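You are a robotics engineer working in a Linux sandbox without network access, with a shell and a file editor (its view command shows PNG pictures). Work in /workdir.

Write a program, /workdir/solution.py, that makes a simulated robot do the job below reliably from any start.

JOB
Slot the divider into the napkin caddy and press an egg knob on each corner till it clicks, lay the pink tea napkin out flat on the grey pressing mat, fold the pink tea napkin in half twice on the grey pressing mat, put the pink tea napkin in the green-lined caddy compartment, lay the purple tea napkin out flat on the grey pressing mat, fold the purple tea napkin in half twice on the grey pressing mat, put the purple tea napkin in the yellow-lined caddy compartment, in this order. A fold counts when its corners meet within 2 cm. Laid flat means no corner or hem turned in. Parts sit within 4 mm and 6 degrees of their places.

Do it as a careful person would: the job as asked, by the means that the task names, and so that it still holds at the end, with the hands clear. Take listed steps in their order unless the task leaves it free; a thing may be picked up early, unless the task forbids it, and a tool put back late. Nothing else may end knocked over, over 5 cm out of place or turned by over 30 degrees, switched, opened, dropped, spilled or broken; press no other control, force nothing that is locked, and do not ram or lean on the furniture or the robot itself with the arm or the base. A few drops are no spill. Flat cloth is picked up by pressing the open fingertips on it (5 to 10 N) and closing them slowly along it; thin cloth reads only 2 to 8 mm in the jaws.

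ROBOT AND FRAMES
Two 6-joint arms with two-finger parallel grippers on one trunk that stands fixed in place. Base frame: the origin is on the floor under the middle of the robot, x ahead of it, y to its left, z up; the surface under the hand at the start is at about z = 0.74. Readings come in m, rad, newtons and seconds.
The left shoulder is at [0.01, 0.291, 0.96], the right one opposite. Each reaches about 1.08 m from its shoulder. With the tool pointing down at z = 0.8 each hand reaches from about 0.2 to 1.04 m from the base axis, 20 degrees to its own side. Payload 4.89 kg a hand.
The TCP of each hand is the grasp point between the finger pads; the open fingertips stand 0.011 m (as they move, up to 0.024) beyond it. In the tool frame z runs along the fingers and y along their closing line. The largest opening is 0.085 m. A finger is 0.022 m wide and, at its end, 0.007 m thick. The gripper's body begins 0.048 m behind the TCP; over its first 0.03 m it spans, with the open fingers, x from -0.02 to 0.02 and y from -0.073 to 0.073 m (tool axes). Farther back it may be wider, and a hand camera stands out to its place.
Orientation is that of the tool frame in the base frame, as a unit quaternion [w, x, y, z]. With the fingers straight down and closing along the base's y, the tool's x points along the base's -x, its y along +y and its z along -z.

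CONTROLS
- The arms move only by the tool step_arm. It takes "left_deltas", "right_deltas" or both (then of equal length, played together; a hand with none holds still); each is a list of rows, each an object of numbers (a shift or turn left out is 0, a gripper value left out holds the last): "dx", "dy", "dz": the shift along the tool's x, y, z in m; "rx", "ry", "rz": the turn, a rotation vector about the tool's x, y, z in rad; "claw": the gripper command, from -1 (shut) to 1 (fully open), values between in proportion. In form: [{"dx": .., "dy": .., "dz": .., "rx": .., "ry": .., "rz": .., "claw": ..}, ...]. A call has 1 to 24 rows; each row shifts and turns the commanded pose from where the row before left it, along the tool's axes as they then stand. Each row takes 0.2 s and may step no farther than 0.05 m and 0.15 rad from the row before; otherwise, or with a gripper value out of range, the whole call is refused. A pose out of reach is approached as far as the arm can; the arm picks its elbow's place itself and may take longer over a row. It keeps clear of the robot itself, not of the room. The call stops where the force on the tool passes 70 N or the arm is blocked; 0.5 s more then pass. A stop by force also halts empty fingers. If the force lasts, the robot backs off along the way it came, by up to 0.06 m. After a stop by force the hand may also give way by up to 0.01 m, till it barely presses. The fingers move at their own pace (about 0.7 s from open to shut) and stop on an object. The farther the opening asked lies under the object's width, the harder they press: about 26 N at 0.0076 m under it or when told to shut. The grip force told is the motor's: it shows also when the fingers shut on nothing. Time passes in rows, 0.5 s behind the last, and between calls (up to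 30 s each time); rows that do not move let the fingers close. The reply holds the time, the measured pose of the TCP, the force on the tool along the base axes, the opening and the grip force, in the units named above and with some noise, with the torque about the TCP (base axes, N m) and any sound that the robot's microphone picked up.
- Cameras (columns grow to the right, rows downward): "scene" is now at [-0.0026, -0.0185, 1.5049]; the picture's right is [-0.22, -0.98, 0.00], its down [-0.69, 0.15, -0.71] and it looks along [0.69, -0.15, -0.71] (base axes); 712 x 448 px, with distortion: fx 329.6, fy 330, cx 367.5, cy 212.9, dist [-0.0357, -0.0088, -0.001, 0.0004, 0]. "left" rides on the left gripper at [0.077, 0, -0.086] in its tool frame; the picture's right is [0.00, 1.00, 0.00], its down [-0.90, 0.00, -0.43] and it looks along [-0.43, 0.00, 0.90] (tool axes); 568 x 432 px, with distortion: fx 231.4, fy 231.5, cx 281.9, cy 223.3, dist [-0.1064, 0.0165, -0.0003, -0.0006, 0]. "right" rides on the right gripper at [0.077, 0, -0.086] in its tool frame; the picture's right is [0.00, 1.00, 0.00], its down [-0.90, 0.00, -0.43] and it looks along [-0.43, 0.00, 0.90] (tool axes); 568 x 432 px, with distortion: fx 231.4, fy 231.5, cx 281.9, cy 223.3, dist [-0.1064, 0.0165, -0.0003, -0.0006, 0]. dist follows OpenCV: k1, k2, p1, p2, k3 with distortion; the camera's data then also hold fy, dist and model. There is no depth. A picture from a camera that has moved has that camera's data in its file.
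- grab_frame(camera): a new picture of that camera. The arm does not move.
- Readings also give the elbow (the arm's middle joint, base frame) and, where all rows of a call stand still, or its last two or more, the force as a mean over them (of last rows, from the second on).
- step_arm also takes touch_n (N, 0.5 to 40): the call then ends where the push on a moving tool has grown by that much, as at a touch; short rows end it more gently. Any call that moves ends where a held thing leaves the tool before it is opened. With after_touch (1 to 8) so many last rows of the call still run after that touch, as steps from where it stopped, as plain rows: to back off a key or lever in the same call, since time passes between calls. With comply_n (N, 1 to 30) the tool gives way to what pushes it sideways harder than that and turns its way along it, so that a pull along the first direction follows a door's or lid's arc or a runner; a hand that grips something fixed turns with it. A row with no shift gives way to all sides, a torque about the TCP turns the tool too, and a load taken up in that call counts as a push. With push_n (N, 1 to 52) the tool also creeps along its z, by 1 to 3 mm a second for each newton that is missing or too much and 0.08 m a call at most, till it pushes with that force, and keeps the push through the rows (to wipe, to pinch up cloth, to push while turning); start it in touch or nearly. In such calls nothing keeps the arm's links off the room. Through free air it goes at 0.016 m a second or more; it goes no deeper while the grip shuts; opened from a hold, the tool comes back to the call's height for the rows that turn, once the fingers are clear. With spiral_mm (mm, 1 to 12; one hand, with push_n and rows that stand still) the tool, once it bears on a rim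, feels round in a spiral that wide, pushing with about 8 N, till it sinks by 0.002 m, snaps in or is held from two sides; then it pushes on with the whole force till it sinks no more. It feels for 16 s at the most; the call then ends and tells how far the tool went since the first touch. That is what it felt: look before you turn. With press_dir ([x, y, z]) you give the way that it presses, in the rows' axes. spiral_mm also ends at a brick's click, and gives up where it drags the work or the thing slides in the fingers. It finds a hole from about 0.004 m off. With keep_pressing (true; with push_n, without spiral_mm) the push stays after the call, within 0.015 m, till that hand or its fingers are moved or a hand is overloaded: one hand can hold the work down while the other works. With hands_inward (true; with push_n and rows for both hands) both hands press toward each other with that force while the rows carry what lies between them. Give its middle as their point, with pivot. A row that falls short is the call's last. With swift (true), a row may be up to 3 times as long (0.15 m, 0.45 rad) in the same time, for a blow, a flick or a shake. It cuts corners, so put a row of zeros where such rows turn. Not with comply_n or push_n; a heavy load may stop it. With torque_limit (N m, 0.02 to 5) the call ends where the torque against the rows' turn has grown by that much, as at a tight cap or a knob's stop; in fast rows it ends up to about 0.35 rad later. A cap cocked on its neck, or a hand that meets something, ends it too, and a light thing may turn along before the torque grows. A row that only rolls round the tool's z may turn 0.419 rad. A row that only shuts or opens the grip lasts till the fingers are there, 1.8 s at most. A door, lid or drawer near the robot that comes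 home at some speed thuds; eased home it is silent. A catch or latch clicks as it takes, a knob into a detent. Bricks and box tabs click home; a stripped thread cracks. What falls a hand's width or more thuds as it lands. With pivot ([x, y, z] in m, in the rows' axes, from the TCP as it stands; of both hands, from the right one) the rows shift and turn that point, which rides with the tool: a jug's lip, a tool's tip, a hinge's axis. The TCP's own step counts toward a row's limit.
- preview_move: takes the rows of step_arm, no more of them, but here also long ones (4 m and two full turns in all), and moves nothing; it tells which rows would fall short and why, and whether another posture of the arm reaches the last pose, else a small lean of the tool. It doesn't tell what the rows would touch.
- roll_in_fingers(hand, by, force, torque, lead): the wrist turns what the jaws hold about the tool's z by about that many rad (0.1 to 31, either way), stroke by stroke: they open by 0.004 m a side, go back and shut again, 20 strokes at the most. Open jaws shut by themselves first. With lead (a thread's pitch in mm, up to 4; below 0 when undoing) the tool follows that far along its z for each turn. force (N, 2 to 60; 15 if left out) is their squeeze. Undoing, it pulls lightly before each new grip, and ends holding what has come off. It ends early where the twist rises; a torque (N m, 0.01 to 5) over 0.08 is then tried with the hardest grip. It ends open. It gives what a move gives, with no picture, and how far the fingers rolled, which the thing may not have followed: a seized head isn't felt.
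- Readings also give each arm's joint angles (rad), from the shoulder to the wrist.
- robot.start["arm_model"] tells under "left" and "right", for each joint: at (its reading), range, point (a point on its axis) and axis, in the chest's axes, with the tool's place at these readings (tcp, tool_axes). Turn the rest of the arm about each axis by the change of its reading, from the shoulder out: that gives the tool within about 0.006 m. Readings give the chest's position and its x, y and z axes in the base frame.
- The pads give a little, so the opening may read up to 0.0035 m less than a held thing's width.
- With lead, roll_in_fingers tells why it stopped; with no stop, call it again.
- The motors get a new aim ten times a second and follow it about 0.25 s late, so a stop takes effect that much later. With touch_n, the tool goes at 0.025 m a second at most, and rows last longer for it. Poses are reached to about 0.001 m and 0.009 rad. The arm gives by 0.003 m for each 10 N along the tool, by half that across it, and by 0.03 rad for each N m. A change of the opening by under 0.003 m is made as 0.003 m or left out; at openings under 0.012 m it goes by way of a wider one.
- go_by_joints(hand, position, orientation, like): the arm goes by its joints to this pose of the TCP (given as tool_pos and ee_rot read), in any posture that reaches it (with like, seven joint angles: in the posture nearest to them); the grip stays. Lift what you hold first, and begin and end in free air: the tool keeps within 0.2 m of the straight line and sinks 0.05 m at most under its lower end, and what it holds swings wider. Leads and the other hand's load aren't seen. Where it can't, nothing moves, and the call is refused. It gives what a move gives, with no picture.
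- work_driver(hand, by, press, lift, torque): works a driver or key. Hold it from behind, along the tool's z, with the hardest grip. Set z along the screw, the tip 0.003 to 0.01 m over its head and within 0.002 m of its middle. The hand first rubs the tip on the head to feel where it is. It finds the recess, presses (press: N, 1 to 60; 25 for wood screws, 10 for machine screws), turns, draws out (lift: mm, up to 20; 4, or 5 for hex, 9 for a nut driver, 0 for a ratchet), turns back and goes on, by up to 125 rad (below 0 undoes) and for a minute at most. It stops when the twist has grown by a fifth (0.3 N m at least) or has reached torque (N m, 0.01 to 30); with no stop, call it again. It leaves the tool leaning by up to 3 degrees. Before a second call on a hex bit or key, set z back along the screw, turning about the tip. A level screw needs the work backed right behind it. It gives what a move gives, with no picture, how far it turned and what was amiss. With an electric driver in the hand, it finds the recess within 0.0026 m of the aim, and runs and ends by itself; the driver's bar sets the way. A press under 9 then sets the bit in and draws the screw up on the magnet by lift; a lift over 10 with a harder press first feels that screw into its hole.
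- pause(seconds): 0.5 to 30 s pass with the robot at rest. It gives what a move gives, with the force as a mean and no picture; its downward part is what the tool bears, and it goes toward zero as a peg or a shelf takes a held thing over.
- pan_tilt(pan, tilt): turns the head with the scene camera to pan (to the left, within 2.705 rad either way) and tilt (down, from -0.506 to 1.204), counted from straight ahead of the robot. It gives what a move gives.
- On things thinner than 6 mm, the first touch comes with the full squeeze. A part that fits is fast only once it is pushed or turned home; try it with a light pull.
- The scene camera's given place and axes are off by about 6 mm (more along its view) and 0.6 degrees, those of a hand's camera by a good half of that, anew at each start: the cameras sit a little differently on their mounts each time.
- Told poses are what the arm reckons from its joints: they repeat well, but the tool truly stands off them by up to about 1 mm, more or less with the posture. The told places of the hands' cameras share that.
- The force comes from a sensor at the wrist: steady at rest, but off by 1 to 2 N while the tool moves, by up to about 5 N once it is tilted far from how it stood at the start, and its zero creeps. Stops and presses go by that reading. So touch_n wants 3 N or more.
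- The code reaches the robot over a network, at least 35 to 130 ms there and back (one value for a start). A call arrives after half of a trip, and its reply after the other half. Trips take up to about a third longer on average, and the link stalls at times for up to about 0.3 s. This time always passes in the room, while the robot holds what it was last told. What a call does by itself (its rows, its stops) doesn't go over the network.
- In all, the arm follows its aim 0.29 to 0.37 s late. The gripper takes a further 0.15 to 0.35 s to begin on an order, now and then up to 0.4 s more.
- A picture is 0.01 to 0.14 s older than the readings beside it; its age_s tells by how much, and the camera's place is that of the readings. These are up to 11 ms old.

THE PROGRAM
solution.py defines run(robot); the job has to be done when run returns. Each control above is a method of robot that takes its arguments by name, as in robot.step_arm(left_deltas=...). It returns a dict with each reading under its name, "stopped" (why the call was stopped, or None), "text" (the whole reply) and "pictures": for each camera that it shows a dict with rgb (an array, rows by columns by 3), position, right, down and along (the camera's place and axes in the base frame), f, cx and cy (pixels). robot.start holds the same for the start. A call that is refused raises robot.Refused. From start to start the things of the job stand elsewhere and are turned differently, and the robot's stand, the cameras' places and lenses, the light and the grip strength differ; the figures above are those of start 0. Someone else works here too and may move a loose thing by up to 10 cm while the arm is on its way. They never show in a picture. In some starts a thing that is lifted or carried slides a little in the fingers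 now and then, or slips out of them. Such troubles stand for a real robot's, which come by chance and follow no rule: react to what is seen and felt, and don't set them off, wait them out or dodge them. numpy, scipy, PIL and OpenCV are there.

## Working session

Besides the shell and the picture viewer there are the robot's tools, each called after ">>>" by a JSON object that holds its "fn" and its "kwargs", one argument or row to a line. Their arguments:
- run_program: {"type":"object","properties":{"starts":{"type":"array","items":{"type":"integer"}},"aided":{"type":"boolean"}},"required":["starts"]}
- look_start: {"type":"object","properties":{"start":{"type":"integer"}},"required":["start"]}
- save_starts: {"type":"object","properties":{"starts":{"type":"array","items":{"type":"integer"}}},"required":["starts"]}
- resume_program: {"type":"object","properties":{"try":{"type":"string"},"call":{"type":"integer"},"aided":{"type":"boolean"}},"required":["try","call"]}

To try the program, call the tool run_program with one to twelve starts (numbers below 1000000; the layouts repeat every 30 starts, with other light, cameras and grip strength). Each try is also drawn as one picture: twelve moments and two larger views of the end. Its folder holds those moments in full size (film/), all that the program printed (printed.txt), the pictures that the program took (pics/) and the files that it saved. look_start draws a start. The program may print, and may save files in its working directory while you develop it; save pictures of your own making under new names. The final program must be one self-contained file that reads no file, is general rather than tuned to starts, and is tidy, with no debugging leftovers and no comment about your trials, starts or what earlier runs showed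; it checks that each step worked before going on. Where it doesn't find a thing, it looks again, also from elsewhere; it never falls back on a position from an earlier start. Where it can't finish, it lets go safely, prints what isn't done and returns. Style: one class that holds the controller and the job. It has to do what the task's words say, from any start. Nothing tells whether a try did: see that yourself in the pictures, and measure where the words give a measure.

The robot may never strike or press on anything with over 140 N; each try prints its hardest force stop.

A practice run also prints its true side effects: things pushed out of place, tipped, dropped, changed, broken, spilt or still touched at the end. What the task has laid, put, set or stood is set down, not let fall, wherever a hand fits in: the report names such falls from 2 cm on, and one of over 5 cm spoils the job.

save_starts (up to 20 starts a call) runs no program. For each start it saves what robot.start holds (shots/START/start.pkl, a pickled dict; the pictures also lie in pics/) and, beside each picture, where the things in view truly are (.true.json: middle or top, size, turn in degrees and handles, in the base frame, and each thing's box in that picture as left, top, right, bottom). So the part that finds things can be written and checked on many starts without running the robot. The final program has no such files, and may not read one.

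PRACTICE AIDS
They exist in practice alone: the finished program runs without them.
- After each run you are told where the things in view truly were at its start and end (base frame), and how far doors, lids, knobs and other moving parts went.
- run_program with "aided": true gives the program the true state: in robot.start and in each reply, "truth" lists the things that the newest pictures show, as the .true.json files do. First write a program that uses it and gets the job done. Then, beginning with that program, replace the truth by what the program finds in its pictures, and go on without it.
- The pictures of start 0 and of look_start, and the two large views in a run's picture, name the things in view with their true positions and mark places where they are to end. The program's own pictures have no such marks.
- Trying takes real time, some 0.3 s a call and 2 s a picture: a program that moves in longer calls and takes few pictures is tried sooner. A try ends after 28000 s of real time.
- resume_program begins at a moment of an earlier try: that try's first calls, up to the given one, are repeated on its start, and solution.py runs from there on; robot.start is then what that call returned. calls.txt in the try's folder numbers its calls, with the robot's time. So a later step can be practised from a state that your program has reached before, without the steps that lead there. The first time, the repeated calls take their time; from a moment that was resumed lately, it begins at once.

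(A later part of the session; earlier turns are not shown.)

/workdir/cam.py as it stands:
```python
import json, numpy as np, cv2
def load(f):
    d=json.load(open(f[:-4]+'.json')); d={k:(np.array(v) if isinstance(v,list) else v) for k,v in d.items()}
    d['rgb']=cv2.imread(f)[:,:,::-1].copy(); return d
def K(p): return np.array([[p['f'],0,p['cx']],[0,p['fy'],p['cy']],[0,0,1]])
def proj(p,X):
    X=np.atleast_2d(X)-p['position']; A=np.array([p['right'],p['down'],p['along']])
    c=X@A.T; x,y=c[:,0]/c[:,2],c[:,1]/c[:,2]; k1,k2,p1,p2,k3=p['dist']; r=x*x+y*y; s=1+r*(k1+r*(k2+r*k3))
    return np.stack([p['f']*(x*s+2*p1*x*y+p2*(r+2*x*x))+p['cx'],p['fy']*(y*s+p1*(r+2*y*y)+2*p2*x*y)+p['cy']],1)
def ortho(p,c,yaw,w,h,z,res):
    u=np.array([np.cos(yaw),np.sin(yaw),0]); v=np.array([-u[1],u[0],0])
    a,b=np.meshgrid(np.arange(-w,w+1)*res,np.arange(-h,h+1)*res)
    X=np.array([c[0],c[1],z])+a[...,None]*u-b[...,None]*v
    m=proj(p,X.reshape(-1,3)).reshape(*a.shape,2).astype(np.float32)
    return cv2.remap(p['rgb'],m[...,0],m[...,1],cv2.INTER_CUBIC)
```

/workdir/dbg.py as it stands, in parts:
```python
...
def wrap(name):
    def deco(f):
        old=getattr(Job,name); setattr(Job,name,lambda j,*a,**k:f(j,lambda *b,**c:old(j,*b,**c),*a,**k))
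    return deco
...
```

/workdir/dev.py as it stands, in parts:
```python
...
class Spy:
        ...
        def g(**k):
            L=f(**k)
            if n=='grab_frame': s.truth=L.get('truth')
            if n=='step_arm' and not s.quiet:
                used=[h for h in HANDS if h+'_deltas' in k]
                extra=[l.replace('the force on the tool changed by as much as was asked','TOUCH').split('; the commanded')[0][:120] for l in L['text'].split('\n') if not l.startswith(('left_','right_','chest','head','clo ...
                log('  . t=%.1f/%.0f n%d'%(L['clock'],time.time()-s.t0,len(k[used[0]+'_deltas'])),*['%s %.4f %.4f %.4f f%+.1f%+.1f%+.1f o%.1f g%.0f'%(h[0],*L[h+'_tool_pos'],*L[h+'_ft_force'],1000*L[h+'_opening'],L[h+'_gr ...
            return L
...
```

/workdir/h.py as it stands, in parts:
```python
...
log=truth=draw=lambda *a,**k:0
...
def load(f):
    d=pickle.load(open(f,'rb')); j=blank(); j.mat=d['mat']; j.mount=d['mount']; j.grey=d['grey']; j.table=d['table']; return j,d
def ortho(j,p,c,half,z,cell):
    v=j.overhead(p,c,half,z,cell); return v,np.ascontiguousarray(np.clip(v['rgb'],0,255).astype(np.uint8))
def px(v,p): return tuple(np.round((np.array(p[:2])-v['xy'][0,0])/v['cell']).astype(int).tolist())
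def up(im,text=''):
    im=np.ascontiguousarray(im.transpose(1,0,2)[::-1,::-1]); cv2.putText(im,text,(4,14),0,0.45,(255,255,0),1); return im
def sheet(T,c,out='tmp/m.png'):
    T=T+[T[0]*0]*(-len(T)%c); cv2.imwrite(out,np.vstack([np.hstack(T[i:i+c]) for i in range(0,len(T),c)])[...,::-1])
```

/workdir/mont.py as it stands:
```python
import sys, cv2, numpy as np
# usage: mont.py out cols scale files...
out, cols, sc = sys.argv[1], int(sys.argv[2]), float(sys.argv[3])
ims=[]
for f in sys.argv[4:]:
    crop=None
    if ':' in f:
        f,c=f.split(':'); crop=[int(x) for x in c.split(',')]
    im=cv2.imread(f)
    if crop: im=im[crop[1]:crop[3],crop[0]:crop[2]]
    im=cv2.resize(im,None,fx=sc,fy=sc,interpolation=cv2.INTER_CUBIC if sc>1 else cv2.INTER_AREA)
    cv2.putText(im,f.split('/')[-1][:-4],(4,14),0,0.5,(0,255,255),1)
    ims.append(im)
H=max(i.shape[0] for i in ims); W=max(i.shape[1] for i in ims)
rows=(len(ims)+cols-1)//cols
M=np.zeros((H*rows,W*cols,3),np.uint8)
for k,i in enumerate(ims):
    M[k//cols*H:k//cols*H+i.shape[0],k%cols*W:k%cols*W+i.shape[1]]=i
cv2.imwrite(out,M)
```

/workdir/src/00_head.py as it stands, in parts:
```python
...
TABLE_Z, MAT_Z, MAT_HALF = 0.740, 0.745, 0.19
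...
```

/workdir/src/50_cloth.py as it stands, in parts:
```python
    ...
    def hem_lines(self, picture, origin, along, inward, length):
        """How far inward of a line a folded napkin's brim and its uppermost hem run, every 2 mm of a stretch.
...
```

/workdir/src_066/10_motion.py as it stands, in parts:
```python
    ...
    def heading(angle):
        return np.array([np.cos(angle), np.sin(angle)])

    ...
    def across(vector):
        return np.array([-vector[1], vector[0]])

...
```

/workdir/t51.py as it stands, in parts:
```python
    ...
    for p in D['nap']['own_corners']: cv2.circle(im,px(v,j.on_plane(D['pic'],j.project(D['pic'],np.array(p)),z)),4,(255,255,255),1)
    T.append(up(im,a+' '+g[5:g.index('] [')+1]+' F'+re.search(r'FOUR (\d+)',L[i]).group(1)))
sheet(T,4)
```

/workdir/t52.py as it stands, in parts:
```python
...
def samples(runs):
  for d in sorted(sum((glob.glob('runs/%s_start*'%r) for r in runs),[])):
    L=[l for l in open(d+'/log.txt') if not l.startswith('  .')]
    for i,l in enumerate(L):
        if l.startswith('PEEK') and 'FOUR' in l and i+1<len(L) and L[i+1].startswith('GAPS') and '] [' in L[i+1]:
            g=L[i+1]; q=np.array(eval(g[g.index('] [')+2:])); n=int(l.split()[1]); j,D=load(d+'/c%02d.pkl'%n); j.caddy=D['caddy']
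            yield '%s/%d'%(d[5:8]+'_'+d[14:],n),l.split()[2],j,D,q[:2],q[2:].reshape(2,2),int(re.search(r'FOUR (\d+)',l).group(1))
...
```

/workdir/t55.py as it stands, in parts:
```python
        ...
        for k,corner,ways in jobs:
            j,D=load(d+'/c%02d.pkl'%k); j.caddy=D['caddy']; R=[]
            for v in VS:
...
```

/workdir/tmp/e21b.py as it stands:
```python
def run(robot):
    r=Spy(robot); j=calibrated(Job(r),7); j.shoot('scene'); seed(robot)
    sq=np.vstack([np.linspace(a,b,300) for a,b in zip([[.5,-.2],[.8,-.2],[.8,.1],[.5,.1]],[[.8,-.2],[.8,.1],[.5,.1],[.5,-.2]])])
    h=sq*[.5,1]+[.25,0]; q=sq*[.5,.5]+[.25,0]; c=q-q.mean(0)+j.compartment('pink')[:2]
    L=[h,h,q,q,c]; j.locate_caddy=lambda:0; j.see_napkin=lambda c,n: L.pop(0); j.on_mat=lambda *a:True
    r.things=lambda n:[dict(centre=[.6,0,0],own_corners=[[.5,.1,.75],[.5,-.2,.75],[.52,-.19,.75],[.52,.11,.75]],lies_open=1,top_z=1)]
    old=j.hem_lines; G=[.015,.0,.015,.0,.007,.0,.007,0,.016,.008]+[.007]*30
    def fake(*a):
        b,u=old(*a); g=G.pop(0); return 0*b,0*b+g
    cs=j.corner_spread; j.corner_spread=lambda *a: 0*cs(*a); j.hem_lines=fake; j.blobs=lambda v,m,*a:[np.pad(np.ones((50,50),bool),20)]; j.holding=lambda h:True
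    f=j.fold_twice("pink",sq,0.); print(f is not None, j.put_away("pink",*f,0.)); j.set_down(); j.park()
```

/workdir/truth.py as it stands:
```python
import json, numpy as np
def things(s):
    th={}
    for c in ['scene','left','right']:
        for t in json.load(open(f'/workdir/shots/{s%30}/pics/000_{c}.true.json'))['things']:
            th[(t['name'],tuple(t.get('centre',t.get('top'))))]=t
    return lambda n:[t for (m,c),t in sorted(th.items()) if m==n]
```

```bash
cd /workdir; grep -E '^(SEE|PEEK|PRESS|BITE)' runs/066_start108/log.txt | grep -B7 -A1 'BITE fold2' | cut -c1-170; grep -E '^(SEE|PEEK|PRESS|BITE)' runs/066_start115/log.txt | grep -B4 -A1 'BITE fold2' | cut -c1-170; r=runs/066_start; python3 mont.py tmp/m.png 4 1 ${r}108/d{16,18,32,34}.png ${r}115/d{12,14,27,29}.png ${r}107/d{16,18,38,40}.png
```

```text
SEE 11 pink fold1 0.52 0.51 box [310, 156] top 0.758 PAIRS [[20, -9, 4], [-4, -10, 4]]
PEEK 13 square PAIRS [[20, -9, 4], [-4, -10, 4]]
PRESS True [0, 0] {'l': [0.532, -0.041, -1.493, 0.0], 'r': [0.553, -0.3, 1.649, 0.0]}
PEEK 15 square PAIRS [[8, 3, 7], [-4, -3, 2]]
SEE 16 pink square 0.52 0.5 box [307, 156] top 0.761 PAIRS [[8, 3, 7], [-4, -3, 2]]
PEEK 17 fold2 PAIRS [[8, 3, 7], [-4, -3, 2]]
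PRESS True [58, 0] {'l': [0.637, -0.158, -3.12, 0.27], 'r': [0.517, -0.16, 0.021, 0.27]}
BITE fold2 True 2 pinch 58 [(2.3, 27), (2.3, 26)]
SEE 18 pink fold2 0.30 0.28 box [182, 170] top 0.759 FOUR 46 [[7, -11, 0], [-23, 24, 1], [8, -2, -4], [9, -10, 2]]
--
SEE 27 pink fold1 0.57 0.55 box [306, 167] top 0.757 PAIRS [[27, -1, 2], [22, 0, 2]]
PEEK 29 square PAIRS [[27, -1, 2], [22, 0, 2]]
PRESS True [0, 0] {'l': [0.545, -0.03, -1.58, 0.0], 'r': [0.542, -0.283, 1.561, 0.0]}
PEEK 31 square PAIRS [[6, -1, 0], [6, -1, 5]]
SEE 32 pink square 0.52 0.51 box [312, 154] top 0.756 PAIRS [[6, -1, 0], [6, -1, 5]]
PEEK 33 fold2 PAIRS [[6, -1, 0], [6, -1, 5]]
PRESS True [58, 0] {'l': [0.625, -0.157, -3.138, 0.27], 'r': [0.503, -0.157, 0.003, 0.27]}
BITE fold2 True 2 pinch 58 [(2.6, 5), (2.3, 8)]
SEE 34 pink fold2 0.30 0.29 box [193, 169] top 0.77 FOUR 70 [[12, -13, 0], [-35, 32, 2], [5, -6, 3], [18, -14, -5]]
PEEK 11 square PAIRS [[5, 5, 6], [-5, -8, 2]]
SEE 12 pink square 0.52 0.51 box [308, 154] top 0.756 PAIRS [[5, 5, 6], [-5, -8, 2]]
PEEK 13 fold2 PAIRS [[5, 5, 6], [-5, -8, 2]]
PRESS True [58, 0] {'l': [0.632, -0.161, -3.11, 0.27], 'r': [0.51, -0.165, 0.032, 0.27]}
BITE fold2 True 2 pinch 58 [(2.9, 5), (2.9, 13)]
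SEE 14 pink fold2 0.29 0.28 box [175, 166] top 0.762 FOUR 40 [[4, -8, 4], [7, -2, -5], [-20, 18, -1], [9, -10, 4]]
--
PEEK 26 square PAIRS [[5, 2, 7], [9, 0, 4]]
SEE 27 pink square 0.51 0.49 box [310, 153] top 0.769 PAIRS [[5, 2, 7], [9, 0, 4]]
PEEK 28 fold2 PAIRS [[5, 2, 7], [9, 0, 4]]
PRESS True [58, 0] {'l': [0.625, -0.158, -3.1, 0.27], 'r': [0.508, -0.162, 0.042, 0.27]}
BITE fold2 True 2 pinch 58 [(2.9, 29), (3.1, 6)]
SEE 29 pink fold2 0.28 0.26 box [167, 163] top 0.778 FOUR 22 [[4, -1, -6], [-10, 9, 1], [2, -10, -1], [4, 1, 4]]
--
PEEK 40 square PAIRS [[8, 0, 12], [5, 1, 5]]
SEE 41 pink square 0.51 0.49 box [310, 156] top 0.769 PAIRS [[8, 0, 12], [5, 1, 5]]
PEEK 42 fold2 PAIRS [[8, 0, 12], [5, 1, 5]]
PRESS True [58, 0] {'l': [0.63, -0.155, -3.145, 0.27], 'r': [0.511, -0.155, -0.004, 0.27]}
BITE fold2 True 2 pinch 58 [(2.9, 3), (3.1, 5)]
SEE 43 pink fold2 0.27 0.26 box [165, 155] top 0.767 FOUR 29 [[-7, 4, -2], [-6, 13, 10], [8, -9, -3], [5, -6, -3]]
```

View /workdir/tmp/m.png

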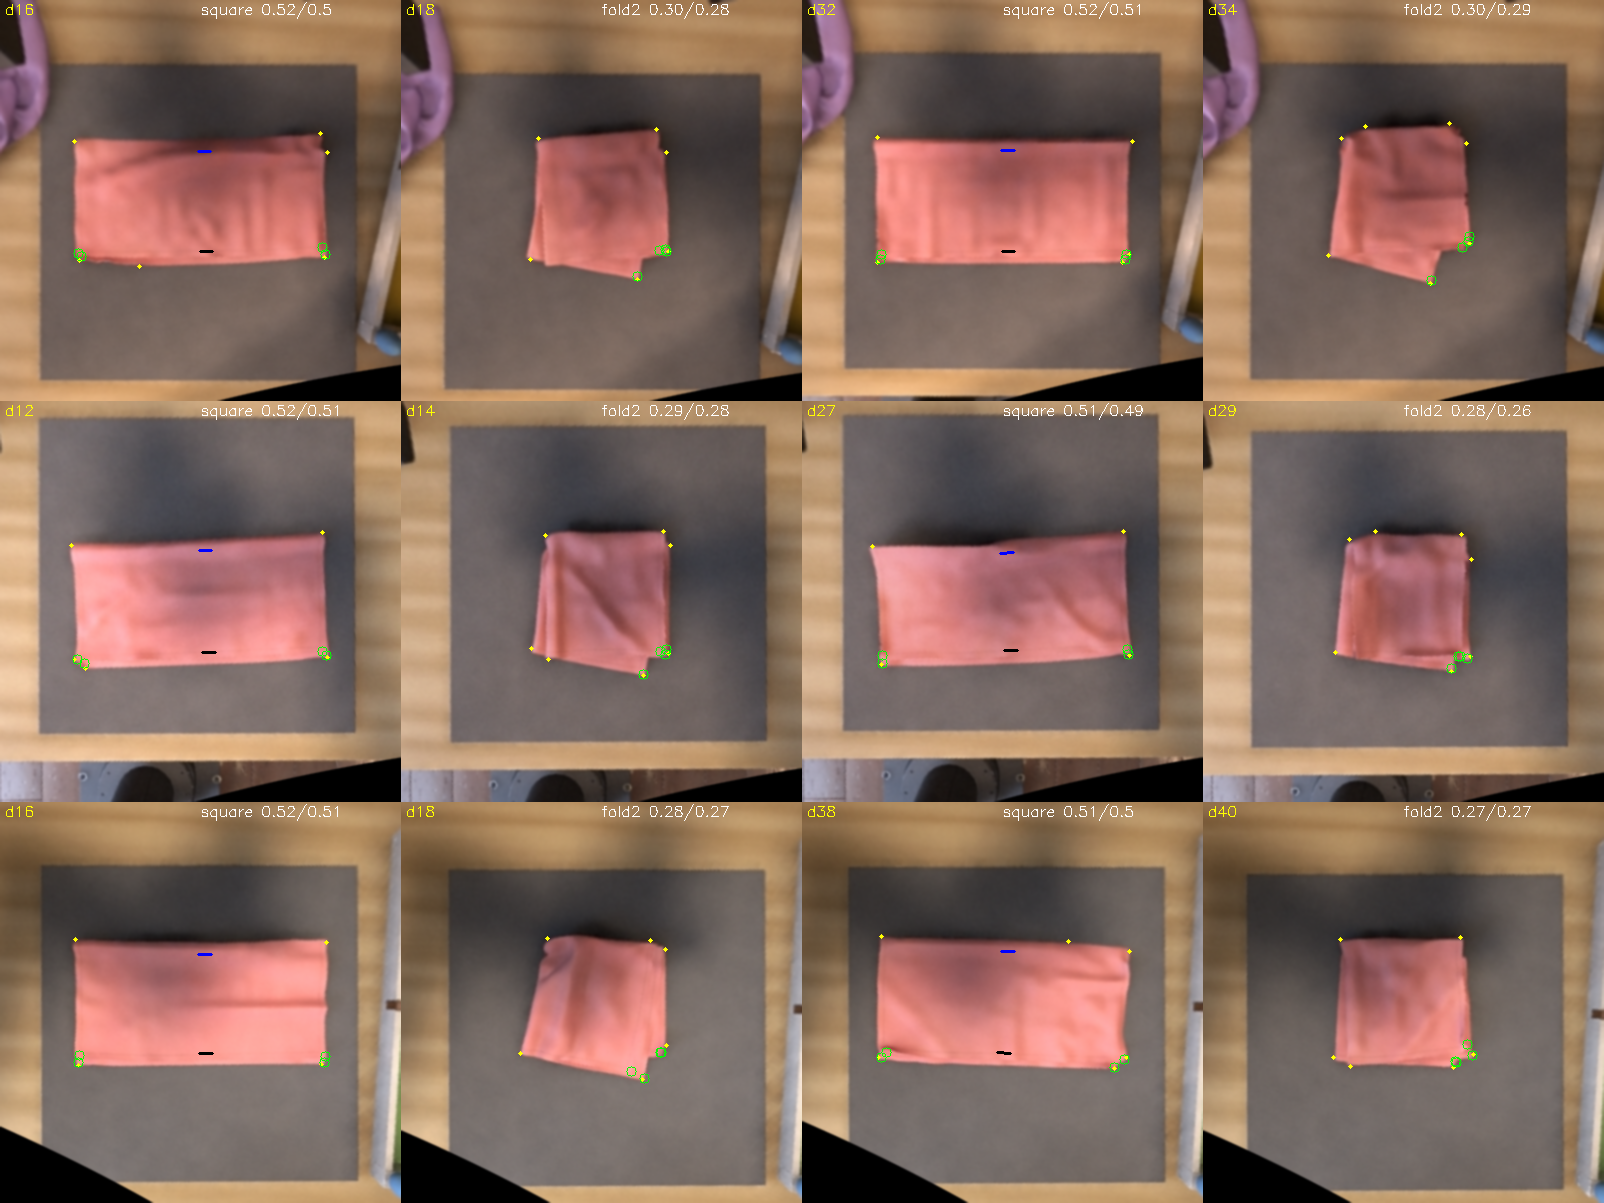

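```bash
cd /workdir; cat > t56.py <<'E'
from h import *
import re
T=[]
for d in sorted(sum((glob.glob('runs/%s_start*'%r) for r in sys.argv[1:]),[])):
    A=open(d+'/log.txt').read().split('\n'); bias=[]
    single=np.median([float(x) for l in A if l.startswith('BITE fold1') for x in re.findall(r'\(([\d.]+),',l) if float(x)<3] or [2])
    L=[l for l in A if not l.startswith('  .')]
    for i,l in enumerate(L):
        if l.startswith('PEEK') and 'square' in l:
            k=int(l.split()[1]); g=L[i+2]; q=np.array(eval(g[g.index('] [')+2:])); corner,ways=q[:2],q[2:].reshape(2,2)
            j,D=load(d+'/c%02d.pkl'%k); j.caddy=D['caddy']; C=np.array(D['nap']['own_corners']); C=C[np.argsort(np.linalg.norm(C[:,:2]-corner,axis=1))[:2]]; c=C[np.argmin(C[:,0])]
            b,u=j.hem_lines(D['pic'],c[:2]+.004*ways[1],ways[1],ways[0],.03)
            if c[2]<.748 and abs(C[0,1]-C[1,1])<.006: bias.append(np.polyfit(.004+.002*np.arange(len(b)),b,1)[1])
    for i,l in enumerate(L):
        if l.startswith('BITE fold2 True'):
            P=eval(L[i-1][L[i-1].index('{'):]); k=int([x for x in L[:i] if x.startswith('PEEK')][-1].split()[1]); j,D=load(d+'/c%02d.pkl'%k); j.caddy=D['caddy']
            hs=sorted(P,key=lambda h:P[h][0]); p=np.array(P[hs[0]][:2]); ahead=j.heading(j.wrap(P[hs[0]][2],np.pi)); left=j.across(ahead); c=p-.0106*ahead
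            b,u=j.hem_lines(D['pic'],c-.034*left,left,ahead,.068); s=[x for x in L[i:] if x.startswith('SEE')]; m=s and re.search(r'FOUR (\d+)',s[0]); F=int(m.group(1)) if m else 99
            B=dict(zip(P,map(float,re.findall(r'\(([\d.]+),',l))))
            print('%s#%d mat %.2f %.2f F%2d hem %s %.1f spine %.1f lean %.2f bias %.1f(%d) brim %s upper %s'%(d[5:8]+'_'+d[14:],k,*j.mat[:2],F,hs[0],B[hs[0]]-single,B[hs[1]]-single,P[hs[0]][3],1000*np.median(bias or [np.nan]),len(bias),np.round(1000*b[[2,16,31]],1),np.round(1000*u[[2,16,31]],1)))
            v,im=ortho(j,D['pic'],c+.005*ahead,.04,MAT_Z+.002,.0004); im=np.clip((im-np.percentile(im,1))*1.15,0,255).astype(np.uint8)
            for s in(-1,1): cv2.line(im,px(v,c+s*.029*left),px(v,c+s*.036*left),(0,255,0),1)
            T.append((F,up(im,'%s F%d %.1f'%(d[14:],F,B[hs[0]]-single))))
T=[t[30:160] if 0 else t for f,t in sorted(T,key=lambda t:t[0])]; sheet(T,8)
E
python3 t56.py 058 066 | sort -t F -k2 -n
```

```text
066_105#14 mat 0.65 -0.11 F 9 hem r 1.1 spine 0.7 lean 0.27 bias 0.6(2) brim [-4.  -4.5 -5. ] upper [4.8 4.8 5.8]
066_103#35 mat 0.75 -0.16 F10 hem l 1.3 spine 0.6 lean 0.36 bias nan(0) brim [-5.  -4.5 -5. ] upper [4.8 5.3 5.3]
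066_106#12 mat 0.60 -0.16 F10 hem r 1.2 spine 0.4 lean 0.27 bias 0.5(2) brim [-5.5 -5.  -4.5] upper [4.8 4.8 4.3]
066_112#14 mat 0.65 -0.11 F10 hem r 1.2 spine 0.6 lean 0.27 bias -1.5(4) brim [-5.5 -5.5 -4.5] upper [4.3 4.3 4.3]
058_101#48 mat 0.60 -0.01 F11 hem r 2.0 spine 0.4 lean 0.27 bias -0.9(1) brim [-2.  -2.5 -2.5] upper [2.8 3.3 3.8]
058_96#30 mat 0.65 -0.11 F11 hem r 1.2 spine 0.4 lean 0.27 bias nan(0) brim [-5. -5. -4.] upper [4.8 4.8 4.8]
066_104#14 mat 0.70 0.04 F11 hem r 1.6 spine 0.3 lean 0.27 bias -1.6(3) brim [-3.5 -3.  -2.5] upper [4.8 5.3 5.3]
058_92#36 mat 0.60 -0.01 F12 hem r 2.1 spine 5.7 lean 0.27 bias 0.5(1) brim [-5.  -5.5 -5. ] upper [4.8 4.8 4.8]
058_100#44 mat 0.70 -0.06 F13 hem r 1.5 spine 5.5 lean 0.27 bias -2.0(4) brim [-3.  -3.  -2.5] upper [3.8 3.8 3.8]
058_98#14 mat 0.75 -0.01 F13 hem r 6.3 spine 0.6 lean 0.27 bias -0.5(3) brim [-5.5 -5.5 -5. ] upper [4.3 4.8 5.3]
058_99#36 mat 0.70 -0.06 F13 hem r 0.8 spine 0.0 lean 0.27 bias 1.0(1) brim [-5.5 -5.5 -5.5] upper [4.8 4.8 4.3]
066_103#18 mat 0.75 -0.16 F13 hem l 0.6 spine 0.9 lean 0.36 bias nan(0) brim [-3.5 -3.5 -4. ] upper [6.3 5.3 4.8]
066_110#40 mat 0.60 -0.11 F13 hem r 1.6 spine 0.4 lean 0.27 bias -0.0(1) brim [-4. -4. -3.] upper [4.8 4.8 5.3]
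066_111#31 mat 0.60 -0.11 F13 hem r 0.8 spine 0.8 lean 0.27 bias 0.8(1) brim [-5.  -4.5 -5.5] upper [6.3 3.8 3.3]
058_95#35 mat 0.60 -0.06 F14 hem r 1.6 spine 0.5 lean 0.27 bias -0.6(3) brim [-7.5 -7.5 -7. ] upper [4.3 4.8 4.8]
066_109#33 mat 0.65 -0.01 F14 hem r 1.2 spine 0.3 lean 0.27 bias 0.0(2) brim [-2. -2. -2.] upper [3.8 4.3 4.8]
058_100#27 mat 0.70 -0.06 F15 hem r 0.6 spine 0.2 lean 0.27 bias -2.0(4) brim [-2.5 -2.5 -2.5] upper [4.8 5.3 5.3]
058_95#57 mat 0.60 -0.06 F15 hem r 1.6 spine 4.8 lean 0.27 bias -0.6(3) brim [-4. -4. -3.] upper [4.8 4.3 6.3]
066_111#13 mat 0.60 -0.11 F15 hem r 1.2 spine 0.8 lean 0.27 bias 0.8(1) brim [-6.  -5.5 -4.5] upper [3.8 4.8 5.3]
058_91#12 mat 0.55 -0.06 F16 hem r 2.0 spine 0.6 lean 0.27 bias -0.6(6) brim [-4.5 -4.5 -4. ] upper [5.3 4.8 4.8]
058_92#19 mat 0.60 -0.01 F17 hem r 1.7 spine 1.3 lean 0.27 bias 0.5(1) brim [-3.  -3.5 -3.5] upper [4.3 4.8 5.8]
058_101#29 mat 0.60 -0.01 F18 hem r 2.4 spine 0.4 lean 0.27 bias -0.9(1) brim [-4.  -4.5 -3. ] upper [4.8 4.8 5.3]
058_99#15 mat 0.70 -0.06 F18 hem r 1.5 spine 0.8 lean 0.27 bias 1.0(1) brim [-1.  -1.5 -1.5] upper [3.8 3.3 3.8]
066_105#36 mat 0.65 -0.11 F18 hem r 1.4 spine 0.3 lean 0.27 bias 0.6(2) brim [-4.  -4.5 -5. ] upper [4.8 4.8 5.3]
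066_113#12 mat 0.55 -0.06 F18 hem r 2.0 spine 0.8 lean 0.27 bias nan(0) brim [-4.  -4.5 -4.5] upper [5.3 4.8 4.3]
058_101#12 mat 0.60 -0.01 F19 hem r 0.7 spine 0.4 lean 0.27 bias -0.9(1) brim [-4.  -4.5 -4.5] upper [4.8 5.3 5.8]
058_93#13 mat 0.55 -0.11 F19 hem r 0.8 spine 2.2 lean 0.27 bias -0.3(3) brim [-5.  -5.5 -5.5] upper [4.3 4.3 5.3]
058_96#14 mat 0.65 -0.11 F19 hem r 0.8 spine 0.4 lean 0.27 bias nan(0) brim [-2.5 -3.  -3. ] upper [2.8 3.8 3.8]
066_106#35 mat 0.60 -0.16 F19 hem r 2.0 spine 0.4 lean 0.27 bias 0.5(2) brim [-4. -3. -3.] upper [4.3 4.8 4.8]
058_98#33 mat 0.75 -0.01 F20 hem r 1.3 spine 0.3 lean 0.27 bias -0.5(3) brim [-3.  -3.  -2.5] upper [3.8 3.8 3.8]
058_91#42 mat 0.55 -0.06 F21 hem r 0.9 spine 5.4 lean 0.27 bias -0.6(6) brim [-1.5 -1.5 -1. ] upper [2.3 3.3 4.8]
066_109#14 mat 0.65 -0.01 F21 hem r 0.9 spine 0.9 lean 0.27 bias 0.0(2) brim [-3.  -3.5 -2.5] upper [4.8 4.3 3.8]
058_100#10 mat 0.70 -0.06 F22 hem r 0.2 spine 2.7 lean 0.27 bias -2.0(4) brim [-5.5 -6.  -5.5] upper [5.8 5.3 4.8]
058_93#32 mat 0.55 -0.11 F22 hem r 3.0 spine 0.5 lean 0.27 bias -0.3(3) brim [-3.5 -3.5 -3. ] upper [5.3 5.3 5.3]
066_112#33 mat 0.65 -0.11 F22 hem r 0.6 spine 0.6 lean 0.27 bias -1.5(4) brim [-4.5 -4.5 -4. ] upper [5.5 5.  4.5]
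066_115#28 mat 0.60 -0.16 F22 hem r 0.8 spine 0.6 lean 0.27 bias 1.3(3) brim [-4. -4. -4.] upper [4.8 4.8 4.8]
058_95#13 mat 0.60 -0.06 F25 hem r 0.5 spine 0.0 lean 0.27 bias -0.6(3) brim [-3.5 -3.5 -3.5] upper [4.8 5.3 5.3]
058_99#55 mat 0.70 -0.06 F25 hem r 2.7 spine 1.1 lean 0.27 bias 1.0(1) brim [-5.5 -5.5 -5. ] upper [3.8 3.8 5.3]
066_110#15 mat 0.60 -0.11 F25 hem r 0.8 spine 6.0 lean 0.27 bias -0.0(1) brim [-6.  -5.5 -4.5] upper [4.8 4.8 3.8]
058_102#56 mat 0.65 0.04 F26 hem r 1.2 spine 0.7 lean 0.27 bias -0.8(2) brim [-5.  -3.   0.5] upper [3.8 5.3 7.8]
066_107#39 mat 0.55 -0.01 F27 hem r 1.0 spine 0.5 lean 0.27 bias -0.7(3) brim [-2.5 -2.5 -3. ] upper [4.8 4.8 4.3]
066_115#42 mat 0.60 -0.16 F29 hem r 0.8 spine 0.6 lean 0.27 bias 1.3(3) brim [-3.  -3.  -2.5] upper [3.8 4.3 3.8]
066_113#29 mat 0.55 -0.06 F33 hem r 0.8 spine 0.4 lean 0.27 bias nan(0) brim [-2.5 -2.5 -2.5] upper [3.8 4.3 3.8]
058_102#19 mat 0.65 0.04 F37 hem r 0.7 spine -0.5 lean 0.27 bias -0.8(2) brim [-25. -25. -25.] upper [ -7.5  -8.5 -10. ]
066_115#13 mat 0.60 -0.16 F40 hem r 0.6 spine 0.6 lean 0.27 bias 1.3(3) brim [-3.5 -3.5 -3.5] upper [4.8 4.8 4.8]
066_107#17 mat 0.55 -0.01 F43 hem r 0.5 spine 0.5 lean 0.27 bias -0.7(3) brim [-2.5 -2.5 -2.5] upper [3.3 3.3 2.8]
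066_108#17 mat 0.55 -0.16 F46 hem r 0.3 spine 0.3 lean 0.27 bias -2.6(3) brim [-5.  -5.5 -5. ] upper [3.3 4.8 4.8]
066_108#33 mat 0.55 -0.16 F70 hem r 0.3 spine 0.6 lean 0.27 bias -2.6(3) brim [-3.5 -3.5 -3.5] upper [4.8 5.8 4.8]
058_91#63 mat 0.55 -0.06 F99 hem r 0.6 spine 1.2 lean 0.27 bias -0.6(6) brim [-3.  -3.  -2.5] upper [4.8 3.8 1.3]
058_92#62 mat 0.60 -0.01 F99 hem r 1.0 spine 1.0 lean 0.27 bias 0.5(1) brim [-3.5 -3.5 -3.5] upper [5.3 5.3 4.8]
066_104#42 mat 0.70 0.04 F99 hem r 0.8 spine 0.8 lean 0.27 bias -1.6(3) brim [ 0.5 -1.  -1.5] upper [2.8 2.8 1.3]
066_109#52 mat 0.65 -0.01 F99 hem r 1.2 spine 4.4 lean 0.27 bias 0.0(2) brim [-7. -7. -6.] upper [4.3 5.3 4.3]
```

View /workdir/tmp/m.png

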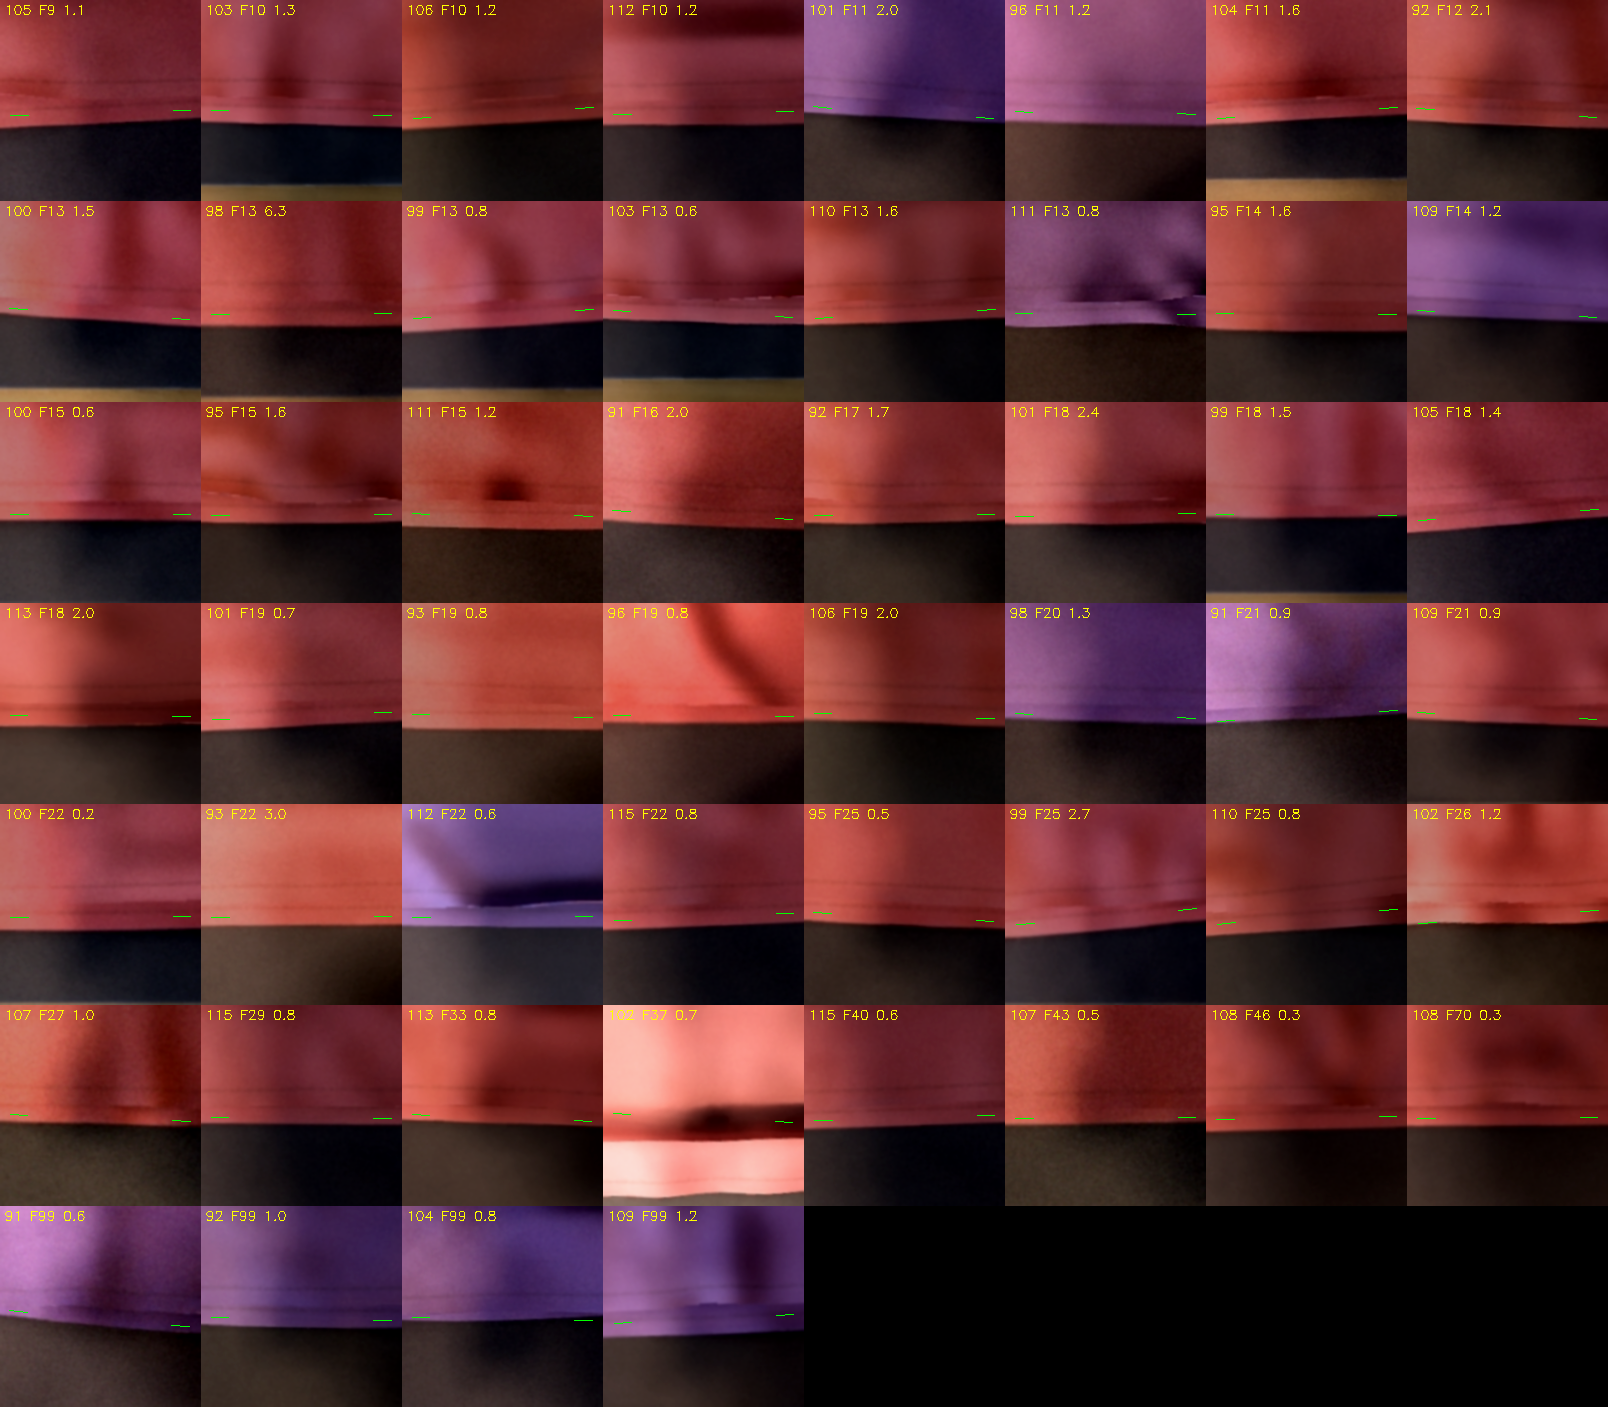

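```bash
cd /workdir; cat e36.py; cat mkres.sh; cat res.py | cut -c1-300; cat tmp/counter; cat dev.py | head -60
```

```text
def local(j,n,e):
    C=np.array(n['own_corners']); o=ST.setdefault('order',np.argsort(C[:,2])[[0,1,3,2]]); D=(C-C.mean(0))[o]; D=np.c_[D[:,:2]@e,D[:,:2]@j.across(e),D[:,2]]
    return '%d u %s v %s z %s'%(1000*np.linalg.norm(D[:,None]-D,axis=2).max(),mm(D[:,0]),mm(D[:,1]),mm(C[o,2]-MAT_Z))
def snap(j,tag,h='right'):
    e=j.heading(j.pose['right'][3]-np.pi/2)
    p=j.shoot(h); _n[0]+=1; n=nearest(j,j.pose['right']); cv2.imwrite('p%02d_%s.png'%(_n[0],tag),p['rgb'][::-1,::-1,::-1] if h=='left' else p['rgb'][...,::-1])
    print(tag,round(1000*j.opening('right'),1),n and local(j,n,e))
VAR=[Stroke(.030,0.,-.020,.003,16.),Stroke(.026,0.,-.015,.003,16.),Stroke(.036,0.,-.026,.003,16.)]
def run(robot):
    r=Spy(robot); j=calibrated(Job(r),0); n=variant(); K=VAR[n]; print(K)
    o=j.see_napkin('pink',j.mat[:2]); near,far=j.corners_of(o)
    normal=j.unit(np.sum(far-near,axis=0)+j.across(far[1]-far[0]+near[1]-near[0])); crest=j.brim(o,far.mean(0),normal)
    grips={'right':(crest,normal,j.bearing(normal)+np.pi/2,0.)}
    j.take(grips,K); snap(j,'up')
    middle,hold=j.hold(grips,K)
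    centre,inward=j.compartment('pink')[:2],j.heading(j.wrap(j.caddy[2],np.pi)-np.pi/2)
    track=j.towing_track(middle,normal,centre-.14*inward,inward); turn,end=track[-1][3],.085+K.anchor
    X=[(*(centre+w*inward),z,turn) for w,z in ((-0.124, 0.02), (-0.122, 0.05), (-0.115, 0.075), (-0.08, 0.075), (-0.01, 0.05),(end + 0.008, 0.03), (end, 0.018))]
    for tag,T in (('turn',track),('in',X[:6]),('back',X[6:]),('back2',[(*(centre+(end-.012)*inward),.018,turn)])):
        j.carry(hold,T,.02); snap(j,tag)
    j.release(hold); snap(j,'free'); j.see_napkin('pink',centre)
#!/bin/bash
# mkres.sh runs/047_start58 -> res.py : calibration of that try under key 0
echo "CAL[0]=$(grep -h '^CAL' $1/log.txt | cut -c5-)" > res.py
cat >> res.py <<'F'
def variant():
    try:
        n=int(open('/workdir/tmp/counter').read()); open('/workdir/tmp/counter','w').write(str(n+1)); return n
    except Exception as e:
        print('no counter',repr(e)); return -1
F
CAL[0]={'mat': [0.6017903374084564, -0.007917817942152867, -0.0007382531072668013], 'table': [[1.0477903374084565, 0.5440821820578472], [1.0477903374084565, -0.6059178179421528], [0.37579033740845647, -0.6059178179421528], [0.37579033740845647, 0.5440821820578472]], 'caddy': [0.663609301767184, -0.3
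def variant():
    try:
        n=int(open('/workdir/tmp/counter').read()); open('/workdir/tmp/counter','w').write(str(n+1)); return n
    except Exception as e:
        print('no counter',repr(e)); return -1
2
import time
np.set_printoptions(precision=4, suppress=True, linewidth=170)
_log=open('log.txt','w')
def log(*a): print(*a,file=_log,flush=True)
class Spy:
    def __init__(s, robot):
        s.r=robot; s.start=robot.start; s.Refused=robot.Refused; s.truth=robot.start.get('truth'); s.t0=time.time(); s.quiet=False
        if 'left_tool_pos' not in s.start: s.start=robot.pause(seconds=0.5)
    def __getattr__(s, n):
        f=getattr(s.r,n)
        def g(**k):
            L=f(**k)
            if n=='grab_frame': s.truth=L.get('truth')
            if n=='step_arm' and not s.quiet:
                used=[h for h in HANDS if h+'_deltas' in k]
                extra=[l.replace('the force on the tool changed by as much as was asked','TOUCH').split('; the commanded')[0][:120] for l in L['text'].split('\n') if not l.startswith(('left_','right_','chest','head','clock','left joints allow','right joints allow'))]
                log('  . t=%.1f/%.0f n%d'%(L['clock'],time.time()-s.t0,len(k[used[0]+'_deltas'])),*['%s %.4f %.4f %.4f f%+.1f%+.1f%+.1f o%.1f g%.0f'%(h[0],*L[h+'_tool_pos'],*L[h+'_ft_force'],1000*L[h+'_opening'],L[h+'_gripper_force']) for h in used],{a:b for a,b in k.items() if 'deltas' not in a} or '',extra or '')
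            return L
        return g
    def things(s,n): return [t for t in (s.truth or []) if t['name']==n]
    def nap(s,ref=None):
        L=s.things('tea napkin')
        if ref is not None and L: L=[min(L,key=lambda t:np.linalg.norm(np.array(t['centre'][:2])-ref[:2]))]
        for n in L: log('   TRUE nap',n['centre'],n['own_corners'],n['lies_open'],n['top_z'])
        return L[0] if L else None
```

```bash
cd /workdir; cat e35.py; grep -B9 -A3 'BITE stow' runs/066_start109/log.txt | cut -c1-150 | sed -n 14,42p; grep -B7 'BITE stow' runs/066_start105/log.txt | cut -c1-150 | head -8
```

```text
def local(j,n,e):
    C=np.array(n['own_corners']); o=np.argsort(C[:,2]) if 'order' not in ST else ST['order']; ST['order']=o; D=(C-C.mean(0))[o]; D=np.c_[D[:,:2]@e,D[:,:2]@j.across(e),D[:,2]]
    return '%d u %s v %s z %s top %s'%(1000*np.linalg.norm(D[:,None]-D,axis=2).max(),mm(D[:,0]),mm(D[:,1]),mm(C[o,2]-MAT_Z),mm(n['top_z']-MAT_Z))
def snap(j,tag,h,e):
    p=j.shoot(h); _n[0]+=1; n=nearest(j,j.pose['right']); cv2.imwrite('p%02d_%s.png'%(_n[0],tag),p['rgb'][::-1,::-1,::-1] if h=='left' else p['rgb'][...,::-1])
    print('SNAP',_n[0],tag,round(1000*j.opening('right'),1),'f',np.round(j.reading['right_ft_force'],1),'m',np.round(j.reading['right_moment'],2),n and local(j,n,e))
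def side(j,at,way,dist=.19):
    # left camera low, looking along way at a point
    yaw=j.bearing(way); lean=.85; lens=np.append(at-dist*way,MAT_Z+.055)
    return np.array([*(lens-j.rotation(yaw,lean).apply(HAND_CAMERA)),yaw,lean,0.])
def run(robot):
    r=Spy(robot); j=calibrated(Job(r),0); n=variant(); K=CREST_PLOUGH
    o=j.see_napkin('pink',j.mat[:2]); near,far=j.corners_of(o)
    normal=j.unit(np.sum(far-near,axis=0)+j.across(far[1]-far[0]+near[1]-near[0])); crest=j.brim(o,far.mean(0),normal)
    grips={'right':(crest,normal,j.bearing(normal)+np.pi/2,0.)}
    j.travel({'left':side(j,crest-.02*normal,-j.across(normal),.25)},JAW,.88); j.park=lambda *a:0; snap(j,'before','left',normal)
    j.bear_down(grips,K); snap(j,'down','left',normal)
    widths=[*np.linspace(K.first,LEAST_OPENING,10),0.]
    for a,b in ((0,3),(3,6),(6,9),(9,10)):
        j.plough(grips,K._replace(last=widths[b]),widths[a:b+1]); snap(j,'w%d'%(1000*widths[b]),'left',normal)
    j.rise(grips,.018); snap(j,'up','left',normal)
    middle,hold=j.hold(grips,K); j.carry(hold,[(*(middle+.04*normal),.02,0.)],.02); snap(j,'tow','left',normal)
    j.release(hold); snap(j,'free','left',normal)
--
  . t=897.0/1744 n17 l 0.4608 0.5616 1.0777 f+0.4+0.8+0.3 o85.2 g0  
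  . t=901.9/1748 n17 r 0.6658 -0.0066 0.8407 f-1.5-0.5+0.3 o30.0 g0  
  . t=903.4/1751 n4 r 0.6659 -0.0065 0.7730 f-1.8-0.5-0.4 o30.0 g0  
  . t=904.7/1757 n3 r 0.6668 -0.0067 0.7693 f-3.2-3.0+18.2 o31.6 g4 {'push_n': 16.0} 
PRESS True [30, 0] {'r': [0.668, -0.007, 1.581, 0.0]}
  . t=908.0/1774 n13 r 0.6564 -0.0058 0.7700 f+5.6-0.8+16.7 o6.4 g13  
  . t=909.1/1779 n3 r 0.6505 -0.0068 0.7790 f-1.6-0.4+0.2 o0.0 g25  ['stopped in row 3 (right hand): the held thing left the tool']
  . t=910.4/1784 n1 r 0.6506 -0.0067 0.7789 f-1.8-0.6+0.3 o14.8 g0  
  . t=911.5/1788 n2 r 0.6563 -0.0071 0.8188 f-1.6-0.8-0.2 o14.8 g0  
BITE stow False 1 plough 30 [(0.0, 25)]
STEP stow False t=912/1788 {}
  . t=914.4/1791 n11 r 0.7640 -0.3137 0.9486 f-1.6-0.1+0.4 o85.2 g0  
  . t=918.5/1796 n15 r 0.4591 -0.5599 1.0794 f-2.0+0.3+0.1 o85.2 g0  
--
  . t=927.0/1805 n17 l 0.4606 0.5615 1.0786 f+0.0+0.5+0.0 o85.2 g0  
  . t=931.9/1811 n17 r 0.6610 -0.0064 0.8403 f-1.1-0.8-0.2 o30.4 g0  
  . t=933.4/1814 n4 r 0.6616 -0.0062 0.7732 f-1.7-0.5+0.4 o30.4 g0  
  . t=934.7/1821 n3 r 0.6625 -0.0061 0.7690 f-1.2-2.5+17.4 o32.0 g3 {'push_n': 16.0} 
PRESS True [30, 0] {'r': [0.664, -0.006, 1.575, 0.0]}
  . t=937.9/1842 n13 r 0.6505 -0.0063 0.7700 f+3.4-1.9+18.0 o0.0 g25  
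  . t=939.1/1848 n3 r 0.6465 -0.0066 0.7796 f-2.0-0.6+0.4 o0.0 g24  ['stopped in row 3 (right hand): the held thing left the tool']
  . t=940.4/1850 n1 r 0.6467 -0.0066 0.7796 f-1.9-0.8+0.2 o14.8 g0  
  . t=941.5/1851 n2 r 0.6518 -0.0072 0.8194 f-1.4-0.5-0.6 o14.8 g0  
BITE stow False 1 plough 30 [(0.0, 24)]
STEP stow False t=942/1851 {}
  . t=944.5/1854 n11 r 0.7633 -0.3137 0.9487 f-1.5-0.1+0.3 o85.2 g0  
  . t=948.6/1859 n15 r 0.4592 -0.5596 1.0803 f-1.3+0.2-0.1 o85.2 g0  
  . t=952.7/1863 n17 l 0.6432 -0.0355 1.0658 f+0.1+1.1-0.9 o85.2 g0  
SEE 17 pink fold2 0.25 0.25 box [157, 152] top 0.768 FOUR 9 [[-1, 4, 2], [-1, -2, 2], [-2, -5, 1], [2, 3, -4]]
  . t=539.7/1031 n13 r 0.6568 -0.1091 0.8397 f+0.2-0.3+0.0 o30.1 g0  
  . t=541.3/1033 n4 r 0.6568 -0.1091 0.7715 f+0.3-0.6+1.1 o30.1 g0  
  . t=542.6/1036 n3 r 0.6577 -0.1091 0.7694 f-0.2-2.0+16.3 o30.8 g3 {'push_n': 16.0} 
PRESS True [30, 0] {'r': [0.659, -0.109, 1.61, 0.0]}
  . t=546.0/1047 n13 r 0.6465 -0.1088 0.7708 f+7.8-0.3+17.0 o3.5 g38  
  . t=547.3/1052 n3 r 0.6419 -0.1097 0.7805 f+0.3-0.2-0.2 o1.8 g38  
BITE stow True 1 plough 30 [(1.8, 38)]
```

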